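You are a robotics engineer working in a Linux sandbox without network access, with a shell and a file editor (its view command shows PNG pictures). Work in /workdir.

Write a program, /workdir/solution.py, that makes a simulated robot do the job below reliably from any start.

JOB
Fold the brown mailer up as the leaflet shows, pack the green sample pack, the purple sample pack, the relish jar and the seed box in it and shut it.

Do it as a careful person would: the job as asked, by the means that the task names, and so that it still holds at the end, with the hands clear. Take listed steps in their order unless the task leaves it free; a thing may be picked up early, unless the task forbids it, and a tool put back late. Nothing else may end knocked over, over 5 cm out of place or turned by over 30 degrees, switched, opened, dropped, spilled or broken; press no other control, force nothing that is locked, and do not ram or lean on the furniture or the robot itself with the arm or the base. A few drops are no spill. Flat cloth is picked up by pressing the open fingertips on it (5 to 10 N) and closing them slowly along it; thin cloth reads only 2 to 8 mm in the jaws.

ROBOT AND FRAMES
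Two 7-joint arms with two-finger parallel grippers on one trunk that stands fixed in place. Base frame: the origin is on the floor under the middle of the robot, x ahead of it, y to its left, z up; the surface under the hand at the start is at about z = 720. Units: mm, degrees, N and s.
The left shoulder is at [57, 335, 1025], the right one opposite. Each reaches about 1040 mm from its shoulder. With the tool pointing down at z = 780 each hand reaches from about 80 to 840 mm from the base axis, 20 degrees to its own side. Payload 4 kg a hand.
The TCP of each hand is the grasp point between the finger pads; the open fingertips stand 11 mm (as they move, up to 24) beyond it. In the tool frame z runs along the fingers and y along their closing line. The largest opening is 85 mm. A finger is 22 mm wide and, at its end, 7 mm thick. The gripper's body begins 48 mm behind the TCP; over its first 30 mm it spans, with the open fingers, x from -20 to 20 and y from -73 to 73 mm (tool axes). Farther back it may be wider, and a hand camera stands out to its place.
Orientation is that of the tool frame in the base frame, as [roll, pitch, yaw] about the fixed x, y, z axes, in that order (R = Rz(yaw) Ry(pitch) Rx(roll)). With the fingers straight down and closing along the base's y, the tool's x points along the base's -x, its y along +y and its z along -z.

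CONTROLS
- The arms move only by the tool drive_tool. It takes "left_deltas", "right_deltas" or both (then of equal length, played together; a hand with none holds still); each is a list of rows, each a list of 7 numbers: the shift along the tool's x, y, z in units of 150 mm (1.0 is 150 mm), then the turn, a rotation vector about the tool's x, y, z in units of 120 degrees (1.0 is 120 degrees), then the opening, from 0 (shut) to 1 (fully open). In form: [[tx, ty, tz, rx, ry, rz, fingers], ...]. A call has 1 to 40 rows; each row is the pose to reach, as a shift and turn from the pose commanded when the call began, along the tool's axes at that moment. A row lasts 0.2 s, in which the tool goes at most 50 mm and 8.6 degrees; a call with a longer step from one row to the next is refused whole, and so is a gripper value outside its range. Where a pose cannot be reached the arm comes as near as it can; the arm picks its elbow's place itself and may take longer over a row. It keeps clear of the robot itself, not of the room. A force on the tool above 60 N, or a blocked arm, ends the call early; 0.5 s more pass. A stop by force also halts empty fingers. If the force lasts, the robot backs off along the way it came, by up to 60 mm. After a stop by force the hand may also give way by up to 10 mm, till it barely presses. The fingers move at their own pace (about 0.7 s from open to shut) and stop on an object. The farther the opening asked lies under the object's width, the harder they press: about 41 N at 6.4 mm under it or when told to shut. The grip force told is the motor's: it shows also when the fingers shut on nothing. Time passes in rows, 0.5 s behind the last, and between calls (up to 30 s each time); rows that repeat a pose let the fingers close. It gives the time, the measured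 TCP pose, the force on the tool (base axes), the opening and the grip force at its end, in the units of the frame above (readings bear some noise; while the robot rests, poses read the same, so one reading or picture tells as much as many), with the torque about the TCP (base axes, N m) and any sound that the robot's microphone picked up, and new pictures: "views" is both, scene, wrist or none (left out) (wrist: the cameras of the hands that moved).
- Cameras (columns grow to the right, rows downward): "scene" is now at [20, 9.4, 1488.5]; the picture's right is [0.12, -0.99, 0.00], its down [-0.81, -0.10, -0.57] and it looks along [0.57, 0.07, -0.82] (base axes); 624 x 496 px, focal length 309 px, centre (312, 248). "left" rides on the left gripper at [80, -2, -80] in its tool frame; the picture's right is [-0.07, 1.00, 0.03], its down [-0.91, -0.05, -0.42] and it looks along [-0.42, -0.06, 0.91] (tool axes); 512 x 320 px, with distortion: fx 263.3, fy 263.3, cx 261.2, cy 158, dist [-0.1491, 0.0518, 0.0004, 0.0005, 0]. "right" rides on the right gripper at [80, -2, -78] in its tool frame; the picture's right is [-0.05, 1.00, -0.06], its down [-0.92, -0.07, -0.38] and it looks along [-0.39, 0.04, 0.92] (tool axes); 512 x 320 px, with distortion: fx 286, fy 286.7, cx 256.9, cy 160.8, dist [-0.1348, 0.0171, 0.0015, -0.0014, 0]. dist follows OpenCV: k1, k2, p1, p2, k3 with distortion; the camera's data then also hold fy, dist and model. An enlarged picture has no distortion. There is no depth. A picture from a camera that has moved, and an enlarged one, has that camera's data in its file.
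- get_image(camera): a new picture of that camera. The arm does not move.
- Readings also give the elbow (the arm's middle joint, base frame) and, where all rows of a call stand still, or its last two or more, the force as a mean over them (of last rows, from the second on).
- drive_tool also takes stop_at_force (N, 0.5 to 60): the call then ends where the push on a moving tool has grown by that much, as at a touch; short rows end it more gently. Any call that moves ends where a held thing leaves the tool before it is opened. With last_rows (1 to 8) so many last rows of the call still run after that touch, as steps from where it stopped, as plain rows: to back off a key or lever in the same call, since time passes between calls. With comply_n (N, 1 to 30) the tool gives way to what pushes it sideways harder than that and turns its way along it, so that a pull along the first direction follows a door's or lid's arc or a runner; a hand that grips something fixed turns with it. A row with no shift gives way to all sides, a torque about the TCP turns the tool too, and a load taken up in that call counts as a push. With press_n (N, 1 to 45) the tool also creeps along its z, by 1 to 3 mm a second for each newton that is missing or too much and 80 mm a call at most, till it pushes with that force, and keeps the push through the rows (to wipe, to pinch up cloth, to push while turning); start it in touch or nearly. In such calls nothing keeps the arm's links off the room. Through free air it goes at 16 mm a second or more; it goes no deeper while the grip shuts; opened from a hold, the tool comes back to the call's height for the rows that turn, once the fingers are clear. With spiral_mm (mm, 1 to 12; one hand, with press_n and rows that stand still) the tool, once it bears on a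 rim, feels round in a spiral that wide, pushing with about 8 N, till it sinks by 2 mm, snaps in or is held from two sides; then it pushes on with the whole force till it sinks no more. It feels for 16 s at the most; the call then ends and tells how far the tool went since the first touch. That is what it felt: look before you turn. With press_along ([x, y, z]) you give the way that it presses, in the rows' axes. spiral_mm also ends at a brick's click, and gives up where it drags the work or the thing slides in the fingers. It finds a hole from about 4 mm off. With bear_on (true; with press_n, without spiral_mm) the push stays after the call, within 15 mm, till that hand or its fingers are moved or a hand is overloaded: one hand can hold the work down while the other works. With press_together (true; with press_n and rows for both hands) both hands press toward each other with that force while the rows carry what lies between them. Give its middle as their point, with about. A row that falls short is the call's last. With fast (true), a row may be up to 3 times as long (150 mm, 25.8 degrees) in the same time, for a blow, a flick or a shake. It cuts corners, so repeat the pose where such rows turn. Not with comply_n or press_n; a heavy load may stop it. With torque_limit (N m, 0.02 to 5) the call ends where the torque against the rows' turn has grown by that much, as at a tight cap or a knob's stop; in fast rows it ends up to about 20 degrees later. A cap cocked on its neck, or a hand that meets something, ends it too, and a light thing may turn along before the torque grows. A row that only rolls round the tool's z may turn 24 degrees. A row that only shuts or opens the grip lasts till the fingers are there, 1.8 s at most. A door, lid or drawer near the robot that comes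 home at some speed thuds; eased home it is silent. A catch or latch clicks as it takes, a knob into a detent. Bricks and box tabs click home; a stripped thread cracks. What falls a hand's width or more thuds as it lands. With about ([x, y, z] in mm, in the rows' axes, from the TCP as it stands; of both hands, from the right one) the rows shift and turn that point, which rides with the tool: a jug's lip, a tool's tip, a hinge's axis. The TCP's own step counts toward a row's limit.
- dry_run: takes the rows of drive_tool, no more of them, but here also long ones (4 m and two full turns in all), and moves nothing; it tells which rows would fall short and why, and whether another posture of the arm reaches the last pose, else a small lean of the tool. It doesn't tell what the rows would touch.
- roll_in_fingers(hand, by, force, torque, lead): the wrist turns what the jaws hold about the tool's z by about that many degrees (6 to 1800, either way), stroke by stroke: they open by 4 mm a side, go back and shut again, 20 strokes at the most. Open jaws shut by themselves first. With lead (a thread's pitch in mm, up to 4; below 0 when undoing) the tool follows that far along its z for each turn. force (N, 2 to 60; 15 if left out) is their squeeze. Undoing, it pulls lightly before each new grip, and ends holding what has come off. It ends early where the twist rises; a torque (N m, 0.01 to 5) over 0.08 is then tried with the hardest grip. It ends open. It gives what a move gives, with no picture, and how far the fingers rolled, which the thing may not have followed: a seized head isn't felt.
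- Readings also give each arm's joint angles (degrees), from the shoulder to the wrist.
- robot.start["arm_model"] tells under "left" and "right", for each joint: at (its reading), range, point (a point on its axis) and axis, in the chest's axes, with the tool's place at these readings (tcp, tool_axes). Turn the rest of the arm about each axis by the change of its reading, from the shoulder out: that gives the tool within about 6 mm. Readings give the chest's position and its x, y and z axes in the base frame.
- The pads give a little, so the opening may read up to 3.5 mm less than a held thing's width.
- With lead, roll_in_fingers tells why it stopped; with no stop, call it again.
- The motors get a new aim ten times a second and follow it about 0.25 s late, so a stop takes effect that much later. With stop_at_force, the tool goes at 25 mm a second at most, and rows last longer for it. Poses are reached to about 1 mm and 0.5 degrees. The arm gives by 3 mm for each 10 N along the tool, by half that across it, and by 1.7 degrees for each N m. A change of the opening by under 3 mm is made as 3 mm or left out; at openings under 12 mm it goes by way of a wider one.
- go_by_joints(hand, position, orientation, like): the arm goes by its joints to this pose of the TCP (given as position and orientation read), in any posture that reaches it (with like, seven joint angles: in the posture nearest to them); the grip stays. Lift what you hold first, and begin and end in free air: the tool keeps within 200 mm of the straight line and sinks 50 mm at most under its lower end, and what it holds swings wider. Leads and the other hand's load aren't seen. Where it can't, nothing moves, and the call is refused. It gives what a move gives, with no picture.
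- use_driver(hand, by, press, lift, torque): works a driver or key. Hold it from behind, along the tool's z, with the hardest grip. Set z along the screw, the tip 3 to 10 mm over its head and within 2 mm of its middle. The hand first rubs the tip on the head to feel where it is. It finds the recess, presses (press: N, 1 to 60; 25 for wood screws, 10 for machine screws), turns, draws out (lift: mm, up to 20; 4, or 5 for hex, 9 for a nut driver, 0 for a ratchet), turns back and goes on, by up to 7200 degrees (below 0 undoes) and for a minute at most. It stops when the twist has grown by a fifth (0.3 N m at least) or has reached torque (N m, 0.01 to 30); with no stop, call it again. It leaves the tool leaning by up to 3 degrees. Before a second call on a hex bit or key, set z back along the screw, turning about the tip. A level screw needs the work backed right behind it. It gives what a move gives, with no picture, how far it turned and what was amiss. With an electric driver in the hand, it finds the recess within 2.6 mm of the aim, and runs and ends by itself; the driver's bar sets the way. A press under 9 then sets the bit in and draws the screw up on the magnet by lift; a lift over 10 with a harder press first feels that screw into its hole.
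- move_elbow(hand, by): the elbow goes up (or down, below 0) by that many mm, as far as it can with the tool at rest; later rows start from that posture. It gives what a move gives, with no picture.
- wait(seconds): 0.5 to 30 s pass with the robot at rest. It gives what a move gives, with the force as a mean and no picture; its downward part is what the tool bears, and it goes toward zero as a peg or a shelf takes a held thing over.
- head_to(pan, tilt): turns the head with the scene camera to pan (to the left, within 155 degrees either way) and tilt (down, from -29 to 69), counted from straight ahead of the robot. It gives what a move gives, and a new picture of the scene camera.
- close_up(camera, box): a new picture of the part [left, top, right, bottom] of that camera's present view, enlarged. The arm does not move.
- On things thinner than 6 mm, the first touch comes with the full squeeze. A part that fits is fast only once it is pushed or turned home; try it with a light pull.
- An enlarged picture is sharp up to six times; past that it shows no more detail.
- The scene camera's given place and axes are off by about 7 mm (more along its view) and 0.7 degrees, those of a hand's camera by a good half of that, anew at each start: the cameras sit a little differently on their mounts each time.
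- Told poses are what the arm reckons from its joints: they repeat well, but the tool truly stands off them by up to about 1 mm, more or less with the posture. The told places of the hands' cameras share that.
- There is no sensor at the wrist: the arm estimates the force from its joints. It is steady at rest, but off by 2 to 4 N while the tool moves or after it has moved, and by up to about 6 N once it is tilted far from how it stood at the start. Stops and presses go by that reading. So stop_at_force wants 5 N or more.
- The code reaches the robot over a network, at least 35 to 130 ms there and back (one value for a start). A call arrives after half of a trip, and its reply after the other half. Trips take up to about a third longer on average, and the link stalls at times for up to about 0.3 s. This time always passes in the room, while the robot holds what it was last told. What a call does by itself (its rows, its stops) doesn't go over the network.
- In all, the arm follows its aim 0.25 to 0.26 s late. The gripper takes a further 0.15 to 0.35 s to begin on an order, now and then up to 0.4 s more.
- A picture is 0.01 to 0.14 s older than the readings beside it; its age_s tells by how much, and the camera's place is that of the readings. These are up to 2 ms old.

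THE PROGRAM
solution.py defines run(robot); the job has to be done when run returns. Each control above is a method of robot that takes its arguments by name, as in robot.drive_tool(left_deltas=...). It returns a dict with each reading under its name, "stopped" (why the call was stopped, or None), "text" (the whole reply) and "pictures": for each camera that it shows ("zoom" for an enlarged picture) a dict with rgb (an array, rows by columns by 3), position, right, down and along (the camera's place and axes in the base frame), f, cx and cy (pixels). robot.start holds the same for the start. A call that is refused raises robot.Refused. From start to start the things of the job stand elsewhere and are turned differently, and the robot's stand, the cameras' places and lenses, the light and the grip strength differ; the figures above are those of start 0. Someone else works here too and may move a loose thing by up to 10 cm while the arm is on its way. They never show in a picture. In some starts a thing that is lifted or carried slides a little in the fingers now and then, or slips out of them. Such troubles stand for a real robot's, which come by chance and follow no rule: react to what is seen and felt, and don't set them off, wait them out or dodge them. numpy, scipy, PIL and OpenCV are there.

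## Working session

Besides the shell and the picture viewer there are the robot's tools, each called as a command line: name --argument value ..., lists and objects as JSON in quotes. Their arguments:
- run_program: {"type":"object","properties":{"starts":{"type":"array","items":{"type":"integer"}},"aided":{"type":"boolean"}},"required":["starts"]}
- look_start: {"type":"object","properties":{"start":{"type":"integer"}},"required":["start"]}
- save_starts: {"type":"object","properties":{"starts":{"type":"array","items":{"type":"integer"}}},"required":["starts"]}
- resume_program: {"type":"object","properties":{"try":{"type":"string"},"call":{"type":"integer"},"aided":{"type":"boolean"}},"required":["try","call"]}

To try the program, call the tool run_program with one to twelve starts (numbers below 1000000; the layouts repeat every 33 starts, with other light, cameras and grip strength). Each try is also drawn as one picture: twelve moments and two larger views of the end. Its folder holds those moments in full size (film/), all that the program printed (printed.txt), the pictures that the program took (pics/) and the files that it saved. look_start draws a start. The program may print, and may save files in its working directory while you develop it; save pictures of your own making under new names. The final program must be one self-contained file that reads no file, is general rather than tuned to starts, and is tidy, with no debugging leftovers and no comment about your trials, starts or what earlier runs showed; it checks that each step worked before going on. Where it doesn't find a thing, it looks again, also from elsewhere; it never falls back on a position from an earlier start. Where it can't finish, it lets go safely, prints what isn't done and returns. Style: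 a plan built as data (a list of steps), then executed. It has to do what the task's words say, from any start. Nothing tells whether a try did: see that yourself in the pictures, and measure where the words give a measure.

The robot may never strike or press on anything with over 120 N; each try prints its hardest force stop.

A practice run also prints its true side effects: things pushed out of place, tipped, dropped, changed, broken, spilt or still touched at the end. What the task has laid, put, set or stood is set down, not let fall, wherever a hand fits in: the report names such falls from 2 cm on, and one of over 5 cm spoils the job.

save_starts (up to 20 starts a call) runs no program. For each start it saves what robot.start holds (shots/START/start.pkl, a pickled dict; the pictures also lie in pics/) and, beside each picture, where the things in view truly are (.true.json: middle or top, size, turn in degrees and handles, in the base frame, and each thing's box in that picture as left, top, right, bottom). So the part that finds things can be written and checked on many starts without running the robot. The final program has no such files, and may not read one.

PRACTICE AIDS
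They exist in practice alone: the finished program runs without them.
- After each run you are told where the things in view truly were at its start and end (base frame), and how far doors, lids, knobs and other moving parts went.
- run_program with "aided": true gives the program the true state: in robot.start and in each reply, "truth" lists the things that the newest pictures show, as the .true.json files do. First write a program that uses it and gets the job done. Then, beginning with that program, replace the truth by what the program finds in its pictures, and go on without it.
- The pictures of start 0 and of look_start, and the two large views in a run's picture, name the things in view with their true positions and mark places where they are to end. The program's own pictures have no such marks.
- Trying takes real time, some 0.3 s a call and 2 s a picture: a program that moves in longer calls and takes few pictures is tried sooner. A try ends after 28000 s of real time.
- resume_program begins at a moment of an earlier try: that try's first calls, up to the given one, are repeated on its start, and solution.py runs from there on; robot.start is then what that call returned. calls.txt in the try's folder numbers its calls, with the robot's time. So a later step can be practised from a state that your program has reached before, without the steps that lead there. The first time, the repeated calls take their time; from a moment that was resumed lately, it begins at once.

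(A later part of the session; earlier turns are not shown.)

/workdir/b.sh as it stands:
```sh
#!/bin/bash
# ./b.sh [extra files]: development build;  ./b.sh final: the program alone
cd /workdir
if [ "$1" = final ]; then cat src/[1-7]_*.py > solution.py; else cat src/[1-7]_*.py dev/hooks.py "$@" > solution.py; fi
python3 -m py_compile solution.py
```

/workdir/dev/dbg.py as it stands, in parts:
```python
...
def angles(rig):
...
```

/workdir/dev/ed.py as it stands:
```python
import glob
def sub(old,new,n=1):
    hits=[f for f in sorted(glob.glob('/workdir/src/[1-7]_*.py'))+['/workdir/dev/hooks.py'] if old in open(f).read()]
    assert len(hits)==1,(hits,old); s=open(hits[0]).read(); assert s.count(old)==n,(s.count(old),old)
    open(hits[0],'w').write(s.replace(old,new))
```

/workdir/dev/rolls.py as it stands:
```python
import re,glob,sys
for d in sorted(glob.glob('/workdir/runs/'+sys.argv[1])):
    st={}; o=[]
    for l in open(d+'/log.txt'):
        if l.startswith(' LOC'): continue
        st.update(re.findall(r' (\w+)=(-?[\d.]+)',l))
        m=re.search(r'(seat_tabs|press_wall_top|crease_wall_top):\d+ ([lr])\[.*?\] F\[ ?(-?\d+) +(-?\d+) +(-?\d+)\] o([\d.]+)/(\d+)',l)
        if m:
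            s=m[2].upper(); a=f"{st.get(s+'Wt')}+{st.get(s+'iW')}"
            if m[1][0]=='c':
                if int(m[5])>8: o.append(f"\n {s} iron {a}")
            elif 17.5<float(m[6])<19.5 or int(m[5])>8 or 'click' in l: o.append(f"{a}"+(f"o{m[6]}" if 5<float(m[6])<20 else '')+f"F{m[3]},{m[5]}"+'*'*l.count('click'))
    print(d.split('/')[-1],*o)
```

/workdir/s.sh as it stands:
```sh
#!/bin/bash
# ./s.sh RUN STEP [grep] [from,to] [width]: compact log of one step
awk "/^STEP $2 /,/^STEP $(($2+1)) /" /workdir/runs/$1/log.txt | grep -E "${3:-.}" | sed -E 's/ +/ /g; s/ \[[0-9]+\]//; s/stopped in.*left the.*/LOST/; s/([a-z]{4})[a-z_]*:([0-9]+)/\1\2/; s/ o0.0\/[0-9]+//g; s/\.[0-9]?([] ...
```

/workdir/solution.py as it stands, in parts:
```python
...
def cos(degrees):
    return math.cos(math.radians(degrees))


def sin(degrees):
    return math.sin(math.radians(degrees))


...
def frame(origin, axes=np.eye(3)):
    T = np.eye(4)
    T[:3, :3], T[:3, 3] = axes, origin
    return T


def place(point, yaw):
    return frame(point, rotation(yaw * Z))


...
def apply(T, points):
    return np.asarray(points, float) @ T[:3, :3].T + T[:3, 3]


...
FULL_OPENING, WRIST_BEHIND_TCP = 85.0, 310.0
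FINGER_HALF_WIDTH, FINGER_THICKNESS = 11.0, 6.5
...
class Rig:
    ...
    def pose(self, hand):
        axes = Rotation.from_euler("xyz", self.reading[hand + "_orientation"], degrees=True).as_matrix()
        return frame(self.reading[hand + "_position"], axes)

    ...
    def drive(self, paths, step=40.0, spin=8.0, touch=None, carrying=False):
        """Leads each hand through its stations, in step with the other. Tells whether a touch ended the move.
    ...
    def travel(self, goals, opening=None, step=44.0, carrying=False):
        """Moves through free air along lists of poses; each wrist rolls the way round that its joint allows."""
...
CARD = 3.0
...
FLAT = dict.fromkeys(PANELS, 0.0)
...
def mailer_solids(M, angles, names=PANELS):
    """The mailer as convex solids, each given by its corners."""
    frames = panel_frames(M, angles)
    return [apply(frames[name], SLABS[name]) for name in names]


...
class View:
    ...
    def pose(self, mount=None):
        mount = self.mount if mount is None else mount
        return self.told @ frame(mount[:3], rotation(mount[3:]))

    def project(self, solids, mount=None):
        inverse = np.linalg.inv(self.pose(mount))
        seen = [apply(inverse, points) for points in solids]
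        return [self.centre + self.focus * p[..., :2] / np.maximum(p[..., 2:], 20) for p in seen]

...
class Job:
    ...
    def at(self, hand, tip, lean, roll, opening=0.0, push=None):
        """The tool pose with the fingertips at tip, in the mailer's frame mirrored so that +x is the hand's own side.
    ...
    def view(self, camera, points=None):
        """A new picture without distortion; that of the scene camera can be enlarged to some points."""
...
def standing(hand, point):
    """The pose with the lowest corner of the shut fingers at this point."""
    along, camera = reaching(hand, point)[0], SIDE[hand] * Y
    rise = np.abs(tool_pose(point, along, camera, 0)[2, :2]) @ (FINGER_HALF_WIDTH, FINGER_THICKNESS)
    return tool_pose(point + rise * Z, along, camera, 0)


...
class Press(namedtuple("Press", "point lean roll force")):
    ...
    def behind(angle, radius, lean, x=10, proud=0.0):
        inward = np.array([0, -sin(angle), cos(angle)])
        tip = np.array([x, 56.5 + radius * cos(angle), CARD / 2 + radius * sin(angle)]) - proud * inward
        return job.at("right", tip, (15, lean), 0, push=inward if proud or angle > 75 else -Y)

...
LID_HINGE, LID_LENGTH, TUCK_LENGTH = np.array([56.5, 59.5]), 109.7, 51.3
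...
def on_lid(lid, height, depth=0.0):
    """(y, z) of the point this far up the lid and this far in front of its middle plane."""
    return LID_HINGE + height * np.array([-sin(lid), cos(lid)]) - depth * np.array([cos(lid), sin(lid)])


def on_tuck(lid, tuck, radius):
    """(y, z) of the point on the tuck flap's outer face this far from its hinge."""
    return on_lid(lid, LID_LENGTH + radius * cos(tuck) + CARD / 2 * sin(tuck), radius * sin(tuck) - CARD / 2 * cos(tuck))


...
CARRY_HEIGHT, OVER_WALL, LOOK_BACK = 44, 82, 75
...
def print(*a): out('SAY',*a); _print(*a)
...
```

```bash
cd /workdir && for s in 18 19 20 21; do ./s.sh 054_start7 $s 'set_down|clos|SAY'; done; python3 dev/rolls.py '052*'; cat src/3_see.py
```

```text
 #291 clos1340 l[-377 36 12] F[1 1 2] o32.9/6 sam[534,317,742]y-104t0
 #292 set_down1404 l[-30 -14 94] F[-1 0 -2] o32.9/6 fW=90 bW=90 sam[484,-31,823]y90t0
 #293 set_down1408 l[-30 19 15] F[1 -1 1] o32.9/6 sam[517,-30,745]y90t0
 #294 set_down1417 l[-30 18 16] F[1 -1 0] o41.2/0 
 #295 set_down1418 l[-29 18 25] F[1 0 0] o41.2/0 
 #296 set_down1419 l[-29 19 24] F[1 0 0] o32.9/6 sam[518,-31,745]y90t0
 #297 set_down1420 l[-59 19 25] F[0 -1 1] o32.9/6 sam[518,-2,746]y90t0
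 #298 set_down1422 l[-59 19 25] F[1 -1 2] o38.4/0 M=498,-58,727y-90t0 sam[517,0,745]y90t0
 #299 set_down1423 l[-59 -28 168] F[0 1 -1] o38.4/0 sam[517,1,745]y90t0
 #309 clos1340 r[283 245 14 ] F[0 -2 3] o32.9/6 sam[743,-341,742]y-3t0
 #310 set_down1404 r[123 -45 95 ] F[1 0 -2] o32.9/6 sam[453,-181,823]y-110t1
 #311 set_down1404 r[30 -15 95] F[0 1 -2] o32.9/6 sam[483,-88,823]y-90t0
 #312 set_down1408 r[30 19 17] F[0 0 1] o32.9/6 sam[517,-89,745]y-90t0
 #313 set_down1417 r[30 18 16] F[0 0 -1] o41.6/0 
 #314 set_down1418 r[30 18 26] F[0 0 -2] o41.6/0 
 #315 set_down1419 r[30 18 25] F[2 0 0] o32.9/7 sam[517,-88,745]y-90t0
 #316 set_down1420 r[59 19 25] F[0 1 2] o32.9/7 sam[518,-118,745]y-90t0
 #317 set_down1422 r[58 17 25] F[-1 0 2] o38.0/0 M=497,-59,727y-90t0 sam[517,-1,745]y90t0 sam[517,-119,745]y-90t0
 #318 set_down1423 r[59 -28 168] F[0 -1 -2] o38.4/0 M=497,-61,727y-90t0 sam[516,-2,745]y90t0 sam[517,-120,745]y-91t0
 #328 clos1340 l[-308 253 22 ] F[0 1 0] o44.9/18 
 #329 set_down1404 l[0 -2 103] F[0 -1 0] o44.9/18 rel[499,-60,823]y-159t0
 #330 set_down1408 l[-0 30 24] F[0 0 2] o44.9/18 M=500,-61,727y-90t0 sam[519,-2,745]y90t0 sam[520,-120,745]y-90t0 rel[532,-60,744]y-159t0
 #331 set_down1422 l[-0 29 24] F[0 1 0] o49.9/0 
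 #332 set_down1423 l[-0 -16 167] F[-1 2 0] o49.9/0 
 #342 clos1340 r[313 -50 7] F[0 0 0] o59.1/9 
 #343 set_down1404 r[1 -36 90] F[0 -1 0] o59.1/9 see[473,-62,817]y0t0
 #344 set_down1408 r[0 -37 10] F[0 -1 0] o59.1/8 see[472,-61,737]y0t0
 #345 set_down1422 r[-0 -37 11] F[0 -1 0] o63.9/0 see[472,-62,737]y0t0
 #346 set_down1423 r[0 -37 162] F[-1 -1 -1] o63.9/0 
052_start0 
 L iron 82+27 81+100o19.1F5,6** 93+88F-4,34 
 R iron 93+19 81+99o18.0F-6,4** 94+86F6,36
052_start14 
 L iron 81+29 81+100o18.4F4,4** 94+86F-4,32 
 R iron 91+22 69+109o18.0F-1,0 69+110o18.0F3,-1 82+99o18.0F-2,6** 94+86F4,31
052_start18 
 L iron 86+23 70+108o18.7F4,0 81+100o19.6F8,6** 94+86F-3,34 
 R iron 89+15 81+99o18.7F-2,3** 94+86F7,37
052_start2 
 L iron 86+21 81+100o18.2F3,3** 94+86F-6,33 
 R iron 93+19 82+98o18.9F-6,5** 94+86F4,38
052_start20 
 L iron 83+27 82+99o18.5F5,4** 95+85F5,20 
 R iron 91+16 82+98o18.8F-3,5** 94+86F6,34
052_start25 
 L iron 86+26 70+108o18.5F3,2 81+99o18.7F7,5** 94+86F-3,33 
 R iron 93+21 69+109o18.0F-1,-2 81+99o18.7F-5,5** 94+86F3,30
052_start28 
 L iron 68+28 77+102o18.2F3,-1 77+102o18.2F3,-1 81+99o18.5F6,5** 94+87F-5,30 
 R iron 94+17 81+99o17.5F1,0** 82+99o18.8F-5,6 94+86F6,34
052_start29 
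 L iron 81+30 81+99o18.2F4,4** 94+86F-5,34 
 R iron 93+20 80+101o16.7F-4,-1** 81+99o17.9F-6,4 94+86F4,37
052_start30 
 L iron 82+27 81+100o18.8F5,6** 94+86F-6,31 
 R iron 94+18 81+99o18.4F-3,4** 94+86F5,35
052_start31 
 L iron 87+29 70+108o18.5F3,1 81+100o18.9F6,4** 93+87F-2,31 
 R iron 90+21 80+100o17.8F4,3** 82+98o18.9F-3,5 94+86F5,36
052_start32 
 L iron 86+27 80+100o19.2F6,4** 94+86F-4,33 
 R iron 93+21 69+107o19.2F-3,2 82+99o18.9F-4,1** 94+86F4,35
052_start7 
 L iron 86+21 77+102o17.9F0,0 82+99o19.1F6,4** 94+86F-3,32 
 R iron 89+21 69+108o19.1F0,-2 69+109o18.9F-4,5 70+109F3,35 70+109o18.4F-1,-2 81+99o19.1F-3,4** 95+86F-6,22
# ---------------------------------------------------------------------------------------------------- pictures

def filled(outlines, shape):
    mask = np.zeros(shape, np.uint8)
    for corners in outlines:
        cv2.fillConvexPoly(mask, cv2.convexHull(np.round(corners * 16).astype(np.int32)), 1, shift=4)
    return mask


def distance_from(mask):
    return cv2.distanceTransform((mask == 0).astype(np.uint8), cv2.DIST_L2, 5)


def sample(image, pixels, outside=0.0):
    return cv2.remap(image, pixels.astype(np.float32), None, cv2.INTER_LINEAR, borderValue=outside)


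class View:
    """A picture with its camera. mount is how that camera truly sits against its told pose."""

    def __init__(self, picture, camera, mount):
        self.camera, self.mount = camera, mount
        self.told = frame(picture["position"], np.column_stack([picture[k] for k in ("right", "down", "along")]))
        self.focus, self.centre = picture["f"], np.array([picture["cx"], picture["cy"]])
        self.logs = np.log(cv2.GaussianBlur(picture["rgb"].astype(np.float32), (0, 0), 0.8) + 8)
        self.shape = self.logs.shape[:2]

    def pose(self, mount=None):
        mount = self.mount if mount is None else mount
        return self.told @ frame(mount[:3], rotation(mount[3:]))

    def project(self, solids, mount=None):
        inverse = np.linalg.inv(self.pose(mount))
        seen = [apply(inverse, points) for points in solids]
        return [self.centre + self.focus * p[..., :2] / np.maximum(p[..., 2:], 20) for p in seen]

    def cover(self, solids):
        return filled(self.project(solids), self.shape) > 0

    def balance(self, solids):
        """Counts all colours from that of the table, which is taken from around these solids."""
        cover = self.cover(solids)
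        around = ~cover & (distance_from(cover) < 60)
        table = np.median(self.logs[around if around.any() else ~around], axis=0)
        red, green, blue = np.moveaxis(self.logs - table, -1, 0)
        self.yellow, self.gold, self.green = (red + green) / 2 - blue, green - blue, green - red
        self.dark = -(red + green + blue) / 3
        brown = self.yellow - 0.7 * self.green + 0.15 * np.clip(self.dark, 0, 0.8)
        level = np.clip(np.median(brown[cover]) / 2 if cover.any() else 0, 0.13, 0.25)
        self.card = np.clip((brown / level - 1) / 0.8, -1, 1).astype(np.float32)
        flutes = cv2.morphologyEx(self.dark, cv2.MORPH_TOPHAT, np.ones((1, 7), np.uint8))
        self.cut = cv2.GaussianBlur(np.clip(flutes / 0.14, 0, 1), (0, 0), 1.2)
        return self


def table_grid(middle, reach, cell):
    steps = [np.arange(-(r // cell), r // cell + 1) * cell for r in reach]
    return np.stack(np.meshgrid(*steps, [0.0], indexing="ij"), -1)[:, :, 0] + middle


def search(view, evidence, solids_at, near, reach, yaws, cell, clutter=None):
    """Where, within reach of a point on the table, a shape's outline matches best: (match from 0 to 1, point, yaw).

    evidence runs from -1 to 1 and should be high inside the outline; clutter should be low just outside it.
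    """
    eye, best = view.pose()[:3, 3], (0.0, np.array(near, float), yaws[0])
    for _ in range(2):
        spot, matches = best[1], []
        shadows = [[((eye + (s - eye) * (spot[2] - eye[2]) / (s[:, 2:] - eye[2]) - spot) / cell)[:, 1::-1]
                    for s in solids_at(spot, yaw)] for yaw in yaws]
        half = int(max(np.abs(s).max() for shadow in shadows for s in shadow)) + 6
        grid = table_grid(near, np.add(reach, half * cell), cell)
        pixels = view.project([grid])[0]
        inner, outer = sample(evidence, pixels), sample(evidence if clutter is None else clutter, pixels)
        for yaw, shadow in zip(yaws, shadows):
            inside = filled([s + half for s in shadow], (2 * half + 1,) * 2) > 0
            means = [cv2.matchTemplate(image, (mask / mask.sum()).astype(np.float32), cv2.TM_CCORR)
                     for image, mask in ((inner, inside), (outer, ~inside & (distance_from(inside) <= 4)))]
            _, match, _, (column, row) = cv2.minMaxLoc((means[0] - means[1]) / 2)
            matches.append((match, grid[row + half, column + half], yaw))
        best = max(matches, key=lambda m: m[0])
    return best


def rim(outlines, shape):
    """Marks along the outer rim of some outlines: the two corners that each lies between, its share, its normal."""
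    marks, first = [], 0
    for corners in outlines:
        hull = cv2.convexHull(corners.astype(np.float32), returnPoints=False)[:, 0]
        for a, b in zip(hull, np.roll(hull, -1)):
            side = corners[b] - corners[a]
            length = np.linalg.norm(side)
            count = min(int(length / 3 + 0.7), 200)
            marks += [(first + a, first + b, (k + 0.5) / count, side[1] / length, -side[0] / length)
                      for k in range(count)]
        first += len(corners)
    marks = np.array(marks).reshape(-1, 5)
    beyond = on_rim(marks, outlines)[:, None] + marks[:, None, 3:] * np.array([[1.5], [3], [6]])
    return marks[sample(filled(outlines, shape).astype(np.float32), beyond, 1.0).max(axis=1) < 0.5]


def on_rim(marks, outlines):
    corners = np.vstack(outlines)
    return corners[marks[:, 0].astype(int)] * (1 - marks[:, 2:3]) + corners[marks[:, 1].astype(int)] * marks[:, 2:3]


def fit(sights, guess, spread, reaches=(14, 9, 5, 4, 4)):
    """Adjusts values till the outlines that they give lie on the edges seen. Returns them and the share that does.

    A sight is an evidence picture with the function that draws the outlines in it. spread is how far each value
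    may be expected to lie from the guess.
    """
    guess, spread = np.array(guess, float), np.array(spread, float)
    values, on_edge = guess.copy(), 0.0
    for reach in reaches:
        slopes, misses, steps = [], [], np.arange(-reach, reach, 0.125)
        for evidence, draw in sights:
            outlines = draw(values)
            marks = rim(outlines, evidence.shape)
            if not len(marks):
                continue
            points, normals = on_rim(marks, outlines), marks[:, 3:]
            profiles = np.cumsum(sample(evidence, points[:, None] + normals[:, None] * steps[:, None]), axis=1)
            misses.append(np.where(profiles.max(axis=1) > 1, steps[profiles.argmax(axis=1)], reach))
            slopes.append(np.column_stack([((on_rim(marks, draw(values + nudge)) - points) * normals).sum(axis=1) * 100
                                           for nudge in np.diag(spread / 100)]))
        if not slopes:
            break
        slopes, misses = np.vstack(slopes), np.concatenate(misses)
        weights = found = np.abs(misses) < reach - 0.5
        for scale in (reach / 2, reach / 4, 1.0, 1.0):
            weighted = slopes.T * weights * 0.3
            change = np.linalg.solve(weighted @ slopes + np.eye(len(guess)),
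                                     weighted @ misses - (values - guess) / spread)
            left = misses - slopes @ change
            weights = found / (1 + (left / scale) ** 2) ** 2
        values, on_edge = values + change * spread, float(np.mean(found & (np.abs(left) < 2)))
    return values, on_edge


def calibrate(views, M):
    """How the cameras truly sit on their mounts and where the flat blank lies, from several views of it."""
    cameras = sorted({view.camera for view in views})
    spread = [20, 20, 3] + [s * (1 if camera == "scene" else 0.6) for camera in cameras for s in (4, 4, 6, .4, .4, .4)]

    def sight(view):
        first = 3 + 6 * cameras.index(view.camera)
        return view.card, lambda p: view.project(mailer_solids(place((*p[:2], M[2, 3]), p[2]), FLAT), p[first:first + 6])

    values, on_edge = fit([sight(view) for view in views], [*M[:2, 3], yaw_of(M)] + [0] * 6 * len(cameras), spread,
                          reaches=(40, 28, 20, 12, 6, 4, 4))
    return dict(zip(cameras, values[3:].reshape(-1, 6))), place((*values[:2], M[2, 3]), values[2]), on_edge


def fit_mailer(views, M, angles):
    """The mailer's frame that suits the views, with small changes to the angles of the panels that stand free."""
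    free = []
    if angles["back wall"] <= 20:
        free = ["tuck flap"] if angles["tuck flap"] else []
    elif angles["lid"] < LID_LOW:
        boxed = any(angles[f"{hand} outer wall"] >= 80 for hand in HANDS)
        free = ["lid" if boxed else "back wall", "tuck flap"] + [f"{hand} lid wing" for hand in HANDS]
    for hand in HANDS:
        if 10 < angles[f"{hand} outer wall"] < 80:
            free += [f"{hand} outer wall", f"{hand} inner wall"]

    def state(p):
        return place((*p[:2], M[2, 3]), p[2]), {**angles, **dict(zip(free, p[3:]))}

    values, on_edge = fit([(view.card, lambda p, view=view: view.project(mailer_solids(*state(p)))) for view in views],
                          [*M[:2, 3], yaw_of(M)] + [angles[name] for name in free], [8, 8, 4] + [4] * len(free))
    return (*state(values), on_edge)


def panel_angle(views, M, angles, name):
    """The angle of one panel at which the outline holds the most card and its cut edge lies on dark flutes."""
    corners = [(*corner, CARD / 2) for corner in PANELS[name].cut]
    cut = np.array([p for a, b in zip(corners, corners[1:]) for p in np.linspace(a, b, int(math.dist(a, b)))])

    def agreement(angle):
        trial = {**angles, name: angle}
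        total = -0.5 * abs(angle - angles[name])
        for view in views:
            total += view.card[view.cover(mailer_solids(M, trial))].sum()
            if corners:
                total += 5 * sample(view.cut, view.project([apply(panel_frames(M, trial)[name], cut[None])])[0]).sum()
        return total

    low, high = (-66, 132) if name.endswith(("ear", "wing")) else (0, 93) if name == "lid" else (0, 120)
    rough = max(range(low, high + 1, 3), key=agreement)
    return float(max(range(max(low, rough - 2), min(high, rough + 2) + 1), key=agreement))


def find_thing(view, name, near, reach, others=(), screens=()):
    """The best likeness of one of the goods within reach of a point. others are left aside; screens may hide it."""
    kind, hidden = GOODS[name], view.cover(screens)
    taken = distance_from(view.cover([other.body() for other in others])) <= 2

    def likeness(paleness):
        gleam = -2.5 - view.dark / 0.1 if paleness > 1 else -1
        colour = np.clip(np.maximum(kind.colour(view) + paleness, gleam), -1, 1)
        clutter = np.maximum(colour, np.clip(np.minimum((view.dark - 0.7) / 0.2, -2 * view.card), -1, 0))
        colour[hidden], clutter[hidden] = 0.002, -0.75
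        colour[taken] = clutter[taken] = -1
        return (*search(view, colour, lambda p, yaw: Thing(name, p, yaw, kind.width, kind.height, 0).solids(), near,
                        reach, range(0, 180, 15) if kind.length else [0], 3.0, clutter), colour)

    # A gleam can pale a thing very much; where its place is known, even a faint colour will do.
    found = {paleness: likeness(paleness) for paleness in ((0, 0.6) if max(reach) > 50 else (0, 0.6, 1.3))}
    match, point, yaw, evidence = found[max(found, key=lambda paleness: found[paleness][0] - 0.04 * paleness ** 2)]

    def thing(p):
        return Thing(name, np.array([*p[:2], near[2]]), *p[2:], match)

    values, _ = fit([(evidence, lambda p: view.project(thing(p).solids()))],
                    [*point[:2], yaw, kind.width, kind.height], [6, 6, 12, 3, 2.5])
    return thing(values)


class TableMap:
    """The table from above: the room that is free round each cell, and where other things stand on it."""

    CELL = 5.0

    def __init__(self, view, start, known):
        self.grid = table_grid((620, 0, start[2]), (440, 640), self.CELL)
        colours = cv2.GaussianBlur(np.dstack([view.dark, 2 * view.yellow, 2 * view.green]), (0, 0), 0.8)
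        edges = np.sqrt((cv2.Sobel(colours, -1, 1, 0) ** 2 + cv2.Sobel(colours, -1, 0, 1) ** 2).sum(axis=-1)) / 8
        edges[distance_from(view.cover(known)) <= 6] = 0
        edges = sample(cv2.dilate(edges, np.ones((3, 3), np.uint8)), view.project([self.grid])[0], 1.0)
        # Edges that nowhere lead away from the known things are those of their shadows.
        marks = cv2.connectedComponents((edges > 0.05).astype(np.uint8))[1]
        busy = np.isin(marks, marks[(marks > 0) & (self.distance_from(known) > 55)])
        faint = (edges > 0.03) & (distance_from(self.patch(busy, start)) * self.CELL < 35)
        beyond = self.beyond_rims(faint, np.vstack(known))
        top = self.patch(busy | beyond, start)
        self.room = distance_from(busy | beyond) * self.CELL * top
        self.clutter = self.grid[busy & (filled([np.argwhere(top)[:, ::-1]], top.shape) > 0)]

    def patch(self, busy, start):
        """The free cells that are joined to the start by more than a narrow gap."""
        patches = cv2.connectedComponents((distance_from(busy) * self.CELL > 20).astype(np.uint8))[1]
        return patches == self.value(patches, start)

    def beyond_rims(self, edges, points):
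        """The cells beyond the table's front and sides: long straight edges that have all the points on one side."""
        beyond = np.zeros_like(edges)
        lines = cv2.HoughLines(edges.astype(np.uint8), 1, math.radians(0.5), int(420 / self.CELL))
        for offset, angle in [] if lines is None else lines[:, 0]:
            for sign in (-1, 1):
                outward = sign * np.array([math.cos(angle), math.sin(angle)])
                if outward[1] < 0.5 and (self.cells(points) @ outward).max() < sign * offset + 4:
                    beyond |= self.cells(self.grid) @ outward > sign * offset
        return beyond

    def cells(self, points):
        return ((np.asarray(points) - self.grid[0, 0]) / self.CELL)[..., 1::-1]

    def value(self, layer, points):
        column, row = np.clip(np.round(self.cells(points)), 0, np.array(layer.shape[::-1]) - 1).astype(int).T
        return layer[row, column]

    def distance_from(self, solids):
        return distance_from(filled([self.cells(solid) for solid in solids], self.grid.shape[:2])) * self.CELL
```

```bash
cd /workdir && ./b.sh final && awk 'length>120{print FILENAME":"FNR": "length": "$0}' src/*.py; python3 - <<'E'
import ast,re,collections
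s=open('solution.py').read(); t=ast.parse(s)
words=collections.Counter(re.findall(r'[A-Za-z_]\w*',s))
for n in ast.walk(t):
    names=[]
    if isinstance(n,(ast.FunctionDef,ast.ClassDef)): names=[n.name]
    elif isinstance(n,ast.Name) and isinstance(n.ctx,ast.Store): names=[n.id]
    elif isinstance(n,ast.Attribute) and isinstance(n.ctx,ast.Store): names=[n.attr]
    elif isinstance(n,ast.alias): names=[n.asname or n.name]
    for m in names:
        if words[m]<2: print('unused',m)
for f in ast.walk(t):
    if isinstance(f,ast.FunctionDef):
        used=collections.Counter(n.id for n in ast.walk(f) if isinstance(n,ast.Name) and isinstance(n.ctx,ast.Load))
        for a in f.args.args:
            if not used[a.arg] and a.arg!='self': print('unused arg',f.name,a.arg)
        for n in ast.walk(f):
            if isinstance(n,ast.Name) and isinstance(n.ctx,ast.Store) and not used[n.id] and n.id!='_': print('unused local',f.name,n.id)
E
```

```text
src/3_see.py:148: 121:         return view.card, lambda p: view.project(mailer_solids(place((*p[:2], M[2, 3]), p[2]), FLAT), p[first:first + 6])
src/4_job.py:38: 123:             tip -= push * (FINGER_HALF_WIDTH * abs(push @ camera) + FINGER_THICKNESS * abs(push @ np.cross(along, camera)))
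src/5_fold.py:46: 122:         return {hand: [standing(hand, apply(M, p) + height * Z) for M, height in stations] for hand, p in notches.items()}
src/5_fold.py:183: 122:     rig.drive({"right": [behind(a, 200, lean) for a, lean in ((125, 0), (110, 0), (95, 5), (80, 15), (62, 20))]}, step=30)
src/5_fold.py:336: 121:     return on_lid(lid, LID_LENGTH + radius * cos(tuck) + CARD / 2 * sin(tuck), radius * sin(tuck) - CARD / 2 * cos(tuck))
src/5_fold.py:374: 121:         front, across, normal = on_tuck(lid, tuck, 38), np.array([cos(lean), -sin(lean)]), np.array([cos(lid), sin(lid)])
src/5_fold.py:376: 121:         return job.at("right", (10, *(front + across * opening / 2)), (0, lean), 90, opening) @ frame(-back * Z), opening
src/6_goods.py:111: 121:     rig.travel({hand: [grasp.pose(thing, back) for back in ((170, LOOK_BACK) if boxed else (LOOK_BACK,))]}, FULL_OPENING)
src/7_plan.py:30: 124:         job.angles.update(dict.fromkeys(names + ["front wall", "back wall", f"{hand} front ear", f"{hand} back ear"], 90.0))
unused run
```

```bash
cd /workdir && python3 - <<'E'
import sys; sys.path.insert(0,'dev')
from ed import sub
sub('''    def sight(view):
        first = 3 + 6 * cameras.index(view.camera)
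        return view.card, lambda p: view.project(mailer_solids(place((*p[:2], M[2, 3]), p[2]), FLAT), p[first:first + 6])
''','''    def blank(p):
        return place((*p[:2], M[2, 3]), p[2])

    def sight(view):
        first = 3 + 6 * cameras.index(view.camera)
        return view.card, lambda p: view.project(mailer_solids(blank(p), FLAT), p[first:first + 6])
''')
sub('values[3:].reshape(-1, 6))), place((*values[:2], M[2, 3]), values[2]), on_edge','values[3:].reshape(-1, 6))), blank(values), on_edge')
sub('''            tip -= push * (FINGER_HALF_WIDTH * abs(push @ camera) + FINGER_THICKNESS * abs(push @ np.cross(along, camera)))
''','''            closing = np.cross(along, camera)
            tip -= push * (FINGER_HALF_WIDTH * abs(push @ camera) + FINGER_THICKNESS * abs(push @ closing))
''')
sub('''        return {hand: [standing(hand, apply(M, p) + height * Z) for M, height in stations] for hand, p in notches.items()}
''','''        return {hand: [standing(hand, apply(M, notch) + height * Z) for M, height in stations]
                for hand, notch in notches.items()}
''')
sub('''    rig.drive({"right": [behind(a, 200, lean) for a, lean in ((125, 0), (110, 0), (95, 5), (80, 15), (62, 20))]}, step=30)
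''','''    rig.drive({"right": [behind(angle, 200, lean) for angle, lean in (
        (125, 0), (110, 0), (95, 5), (80, 15), (62, 20))]}, step=30)
''')
sub('''    return on_lid(lid, LID_LENGTH + radius * cos(tuck) + CARD / 2 * sin(tuck), radius * sin(tuck) - CARD / 2 * cos(tuck))
''','''    return on_lid(lid, LID_LENGTH + radius * cos(tuck) + CARD / 2 * sin(tuck),
                  radius * sin(tuck) - CARD / 2 * cos(tuck))
''')
sub('''        front, across, normal = on_tuck(lid, tuck, 38), np.array([cos(lean), -sin(lean)]), np.array([cos(lid), sin(lid)])
''','''        front = on_tuck(lid, tuck, 38)
        across, normal = np.array([cos(lean), -sin(lean)]), np.array([cos(lid), sin(lid)])
''')
sub('''        return job.at("right", (10, *(front + across * opening / 2)), (0, lean), 90, opening) @ frame(-back * Z), opening
''','''        tip = front + across * opening / 2
        return job.at("right", (10, *tip), (0, lean), 90, opening) @ frame(-back * Z), opening
''')
sub('''    rig.travel({hand: [grasp.pose(thing, back) for back in ((170, LOOK_BACK) if boxed else (LOOK_BACK,))]}, FULL_OPENING)
''','''    approach = (170, LOOK_BACK) if boxed else (LOOK_BACK,)
    rig.travel({hand: [grasp.pose(thing, back) for back in approach]}, FULL_OPENING)
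''')
sub('''        job.angles.update(dict.fromkeys(names + ["front wall", "back wall", f"{hand} front ear", f"{hand} back ear"], 90.0))
''','''        squared = names + ["front wall", "back wall", f"{hand} front ear", f"{hand} back ear"]
        job.angles.update(dict.fromkeys(squared, 90.0))
''')
E
./b.sh final; awk 'length>120' solution.py | wc -l; grep -n "^# -----" solution.py | awk '{print length($0)}'; cp solution.py /tmp/final_a.py
```

```text
0
114
114
117
115
114
124
114
115
117
114
116
```

run_program --starts '[1003,1006,1009,1012,1015,1018,1021,1024,1027,1030,1033,1002]'

```text
start 1003: the program ran to its end; ended at 849 s after 404 calls; force stops 0; side effects: none; picture: runs/055_start1003/film.png
truly, at the start (base frame, mm): brown mailer middle [541.0, 49.0, 713.0], turned 41.0 degrees; sample pack middle [774.0, 27.0, 728.0], turned 29.0 degrees; brown mailer inside top [538.0, 52.0, 714.0], turned 41.0 degrees; sample pack middle [598.0, -172.0, 728.0], turned -160.0 degrees; relish jar middle [797.0, 307.0, 728.0], turned 59.0 degrees; seed box middle [876.0, -198.0, 720.0], turned -21.0 degrees; brown mailer right back ear middle [575.0, 192.0, 713.0], turned to 0.0 degrees (shut 90.0, open 0.0); brown mailer right lid wing middle [510.0, 249.0, 713.0], turned to 0.0 degrees (shut 90.0, open 0.0); brown mailer right wall top middle [661.0, 155.0, 713.0], turned to 0.0 degrees (shut 90.0, open 0.0); brown mailer right outer wall middle [637.0, 133.0, 713.0], turned to -0.0 degrees (shut 90.0, open 0.0); brown mailer right inner wall middle [685.0, 176.0, 713.0], turned to 0.0 degrees (shut 90.0, open 0.0); brown mailer back wall middle [484.0, 114.0, 713.0], turned to -0.0 degrees (shut 90.0, open 0.0); brown mailer lid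 middle [429.0, 177.0, 713.0], turned to -0.0 degrees (shut 90.0, open 0.0); brown mailer left front ear middle [506.0, -93.0, 713.0], turned to -0.0 degrees (shut 90.0, open 0.0); brown mailer tuck flap middle [376.0, 237.0, 713.0], turned to -0.0 degrees (shut 90.0, open 0.0); brown mailer right front ear middle [686.0, 65.0, 713.0], turned to -0.0 degrees (shut 90.0, open 0.0)
truly, at the end (base frame, mm): brown mailer middle [525.0, -13.0, 713.0], turned -86.0 degrees; sample pack middle [538.0, 49.0, 731.0], turned 94.0 degrees; brown mailer inside top [529.0, -12.0, 714.0], turned -86.0 degrees; sample pack middle [547.0, -69.0, 731.0], turned -86.0 degrees; relish jar middle [556.0, -9.0, 731.0], turned 33.0 degrees; seed box middle [500.0, -14.0, 723.0], turned 4.0 degrees; brown mailer right wall top middle [532.0, -108.0, 771.0], turned to 92.8 degrees (shut 90.0, open 0.0); brown mailer left wall top middle [518.0, 82.0, 771.0], turned to 93.2 degrees (shut 90.0, open 0.0); brown mailer right front ear middle [500.0, -110.0, 741.0], turned to 89.5 degrees (shut 90.0, open 0.0); brown mailer right outer wall middle [532.0, -111.0, 742.0], turned to 89.5 degrees (shut 90.0, open 0.0); brown mailer right lid wing middle [531.0, -96.0, 748.0], turned to 99.6 degrees (shut 90.0, open 0.0); brown mailer right inner wall middle [532.0, -104.0, 742.0], turned to 86.4 degrees (shut 90.0, open 0.0); brown mailer left front ear middle [486.0, 80.0, 741.0], turned to 89.5 degrees (shut 90.0, open 0.0); brown mailer left outer wall middle [518.0, 86.0, 742.0], turned to 89.5 degrees (shut 90.0, open 0.0); brown mailer left inner wall middle [519.0, 79.0, 742.0], turned to 86.1 degrees (shut 90.0, open 0.0); brown mailer left lid wing middle [519.0, 71.0, 747.0], turned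 to 97.6 degrees (shut 90.0, open 0.0)
truly, parts that move: brown mailer right back ear turns from 90 (shut) to 0 (open) degrees: 0 at the start, -44.7 to 155 on the way, 89.5 at the end; brown mailer right lid wing turns from 90 (shut) to 0 (open) degrees: 0 at the start, -0.3 to 168.1 on the way, 99.6 at the end; brown mailer right wall top turns from 90 (shut) to 0 (open) degrees: 0 at the start, 0 to 98.5 on the way, 92.8 at the end; brown mailer right outer wall turns from 90 (shut) to 0 (open) degrees: -0 at the start, -0.1 to 91 on the way, 89.5 at the end; brown mailer right inner wall turns from 90 (shut) to 0 (open) degrees: 0 at the start, 0 to 110.7 on the way, 86.4 at the end; brown mailer back wall turns from 90 (shut) to 0 (open) degrees: -0 at the start, -0.1 to 152.4 on the way, 91.2 at the end; brown mailer lid turns from 90 (shut) to 0 (open) degrees: -0 at the start, -4 to 91.2 on the way, 91.2 at the end; brown mailer left front ear turns from 90 (shut) to 0 (open) degrees: -0 at the start, -62.9 to 172 on the way, 89.5 at the end
The mailer is folded, packed and shut.

start 1006: the program ran to its end; ended at 807 s after 394 calls; force stops 0; side effects: none; picture: runs/055_start1006/film.png
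truly, at the start (base frame, mm): brown mailer middle [580.0, 40.0, 719.0], turned -119.0 degrees; sample pack middle [529.0, 353.0, 735.0], turned -20.0 degrees; brown mailer inside top [584.0, 38.0, 720.0], turned -119.0 degrees; sample pack middle [810.0, 318.0, 735.0], turned -2.0 degrees; relish jar middle [566.0, -316.0, 733.0], turned 102.0 degrees; seed box middle [730.0, -206.0, 727.0], turned -170.0 degrees; brown mailer right inner wall middle [488.0, -128.0, 719.0], turned to 0.0 degrees (shut 90.0, open 0.0); brown mailer right wall top middle [503.0, -100.0, 719.0], turned to 0.0 degrees (shut 90.0, open 0.0); brown mailer right outer wall middle [519.0, -71.0, 719.0], turned to -0.0 degrees (shut 90.0, open 0.0); brown mailer right back ear middle [596.0, -105.0, 719.0], turned to 0.0 degrees (shut 90.0, open 0.0); brown mailer left front ear middle [565.0, 186.0, 719.0], turned to -0.0 degrees (shut 90.0, open 0.0); brown mailer right front ear middle [449.0, -24.0, 719.0], turned to -0.0 degrees (shut 90.0, open 0.0); brown mailer right lid wing middle [677.0, -137.0, 719.0], turned to 0.0 degrees (shut 90.0, open 0.0); brown mailer front wall middle [506.0, 81.0, 719.0], turned to 0.0 degrees (shut 90.0, open 0.0); brown mailer left outer wall middle [642.0, 152.0, 719.0], turned to -0.0 degrees (shut 90.0, open 0.0); brown mailer left wall top middle [658.0, 180.0, 719.0], turned to 0.0 degrees (shut 90.0, open 0.0)
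truly, at the end (base frame, mm): brown mailer middle [517.0, -29.0, 719.0], turned -89.0 degrees; sample pack middle [534.0, 32.0, 738.0], turned -89.0 degrees; brown mailer inside top [521.0, -29.0, 720.0], turned -89.0 degrees; sample pack middle [535.0, -85.0, 738.0], turned -89.0 degrees; seed box middle [490.0, -27.0, 730.0], turned -179.0 degrees; brown mailer right wall top middle [519.0, -124.0, 777.0], turned to 92.8 degrees (shut 90.0, open 0.0); brown mailer right front ear middle [487.0, -125.0, 747.0], turned to 89.5 degrees (shut 90.0, open 0.0); brown mailer right outer wall middle [519.0, -127.0, 748.0], turned to 89.5 degrees (shut 90.0, open 0.0); brown mailer right lid wing middle [519.0, -113.0, 753.0], turned to 97.8 degrees (shut 90.0, open 0.0); brown mailer right inner wall middle [519.0, -120.0, 748.0], turned to 86.5 degrees (shut 90.0, open 0.0); brown mailer left wall top middle [515.0, 66.0, 777.0], turned to 92.5 degrees (shut 90.0, open 0.0); brown mailer right back ear middle [550.0, -123.0, 746.0], turned to 89.5 degrees (shut 90.0, open 0.0); brown mailer left front ear middle [483.0, 66.0, 747.0], turned to 89.5 degrees (shut 90.0, open 0.0); brown mailer left outer wall middle [515.0, 70.0, 748.0], turned to 89.5 degrees (shut 90.0, open 0.0); brown mailer left inner wall middle [515.0, 63.0, 748.0], turned to 86.8 degrees (shut 90.0, open 0.0); brown mailer left lid wing middle [516.0, 56.0, 753.0], turned to 95.7 degrees (shut 90.0, open 0.0)
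truly, parts that move: brown mailer right inner wall turns from 90 (shut) to 0 (open) degrees: 0 at the start, 0 to 110.2 on the way, 86.5 at the end; brown mailer right wall top turns from 90 (shut) to 0 (open) degrees: 0 at the start, 0 to 98.7 on the way, 92.8 at the end; brown mailer right outer wall turns from 90 (shut) to 0 (open) degrees: -0 at the start, -0.1 to 90.8 on the way, 89.5 at the end; brown mailer right back ear turns from 90 (shut) to 0 (open) degrees: 0 at the start, -47.1 to 156.3 on the way, 89.5 at the end; brown mailer left front ear turns from 90 (shut) to 0 (open) degrees: -0 at the start, -63.4 to 172 on the way, 89.5 at the end; brown mailer right front ear turns from 90 (shut) to 0 (open) degrees: -0 at the start, -63.4 to 172 on the way, 89.5 at the end; brown mailer right lid wing turns from 90 (shut) to 0 (open) degrees: 0 at the start, -0.8 to 165.4 on the way, 97.8 at the end; brown mailer front wall turns from 90 (shut) to 0 (open) degrees: 0 at the start, 0 to 156.3 on the way, 89.5 at the end
The mailer is folded, packed and shut.

start 1009: the program ran to its end; ended at 822 s after 390 calls; force stops 0; side effects: none; picture: runs/055_start1009/film.png
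truly, at the start (base frame, mm): brown mailer middle [643.0, -26.0, 718.0], turned 61.0 degrees; sample pack middle [597.0, -409.0, 734.0], turned -5.0 degrees; brown mailer inside top [640.0, -24.0, 720.0], turned 61.0 degrees; sample pack middle [619.0, 294.0, 734.0], turned 75.0 degrees; relish jar middle [900.0, 223.0, 733.0], turned 147.0 degrees; seed box middle [784.0, -176.0, 725.0], turned -68.0 degrees; brown mailer left inner wall middle [550.0, -193.0, 718.0], turned to 0.0 degrees (shut 90.0, open 0.0); brown mailer left wall top middle [565.0, -165.0, 718.0], turned to 0.0 degrees (shut 90.0, open 0.0); brown mailer left outer wall middle [581.0, -137.0, 718.0], turned to -0.0 degrees (shut 90.0, open 0.0); brown mailer left back ear middle [511.0, -89.0, 718.0], turned to 0.0 degrees (shut 90.0, open 0.0); brown mailer left front ear middle [658.0, -172.0, 718.0], turned to -0.0 degrees (shut 90.0, open 0.0); brown mailer left lid wing middle [442.0, -37.0, 718.0], turned to 0.0 degrees (shut 90.0, open 0.0); brown mailer right lid wing middle [548.0, 152.0, 718.0], turned to 0.0 degrees (shut 90.0, open 0.0); brown mailer back wall middle [569.0, 16.0, 718.0], turned to -0.0 degrees (shut 90.0, open 0.0); brown mailer tuck flap middle [426.0, 96.0, 718.0], turned to -0.0 degrees (shut 90.0, open 0.0); brown mailer lid middle [496.0, 57.0, 718.0], turned to -0.0 degrees (shut 90.0, open 0.0)
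truly, at the end (base frame, mm): brown mailer middle [500.0, -70.0, 718.0], turned -89.0 degrees; brown mailer inside top [504.0, -70.0, 720.0], turned -89.0 degrees; sample pack middle [520.0, -130.0, 737.0], turned -89.0 degrees; relish jar middle [531.0, -70.0, 736.0], turned 87.0 degrees; seed box middle [475.0, -70.0, 728.0], turned 0.0 degrees; brown mailer right wall top middle [501.0, -166.0, 776.0], turned to 92.9 degrees (shut 90.0, open 0.0); brown mailer right front ear middle [469.0, -166.0, 746.0], turned to 89.5 degrees (shut 90.0, open 0.0); brown mailer right outer wall middle [501.0, -169.0, 747.0], turned to 89.5 degrees (shut 90.0, open 0.0); brown mailer right lid wing middle [502.0, -154.0, 753.0], turned to 98.1 degrees (shut 90.0, open 0.0); brown mailer right inner wall middle [501.0, -162.0, 747.0], turned to 86.4 degrees (shut 90.0, open 0.0); brown mailer right back ear middle [532.0, -165.0, 745.0], turned to 89.5 degrees (shut 90.0, open 0.0); brown mailer lid middle [501.0, -70.0, 774.0], turned to 91.3 degrees (shut 90.0, open 0.0); keeper bar middle [474.0, 524.0, 721.0], turned -18.0 degrees; brown mailer front wall middle [443.0, -71.0, 747.0], turned to 89.3 degrees (shut 90.0, open 0.0); brown mailer tuck flap middle [446.0, -71.0, 746.0], turned to 88.2 degrees (shut 90.0, open 0.0); brown mailer left wall top middle [499.0, 25.0, 776.0], turned to 92.7 degrees (shut 90.0, open 0.0)
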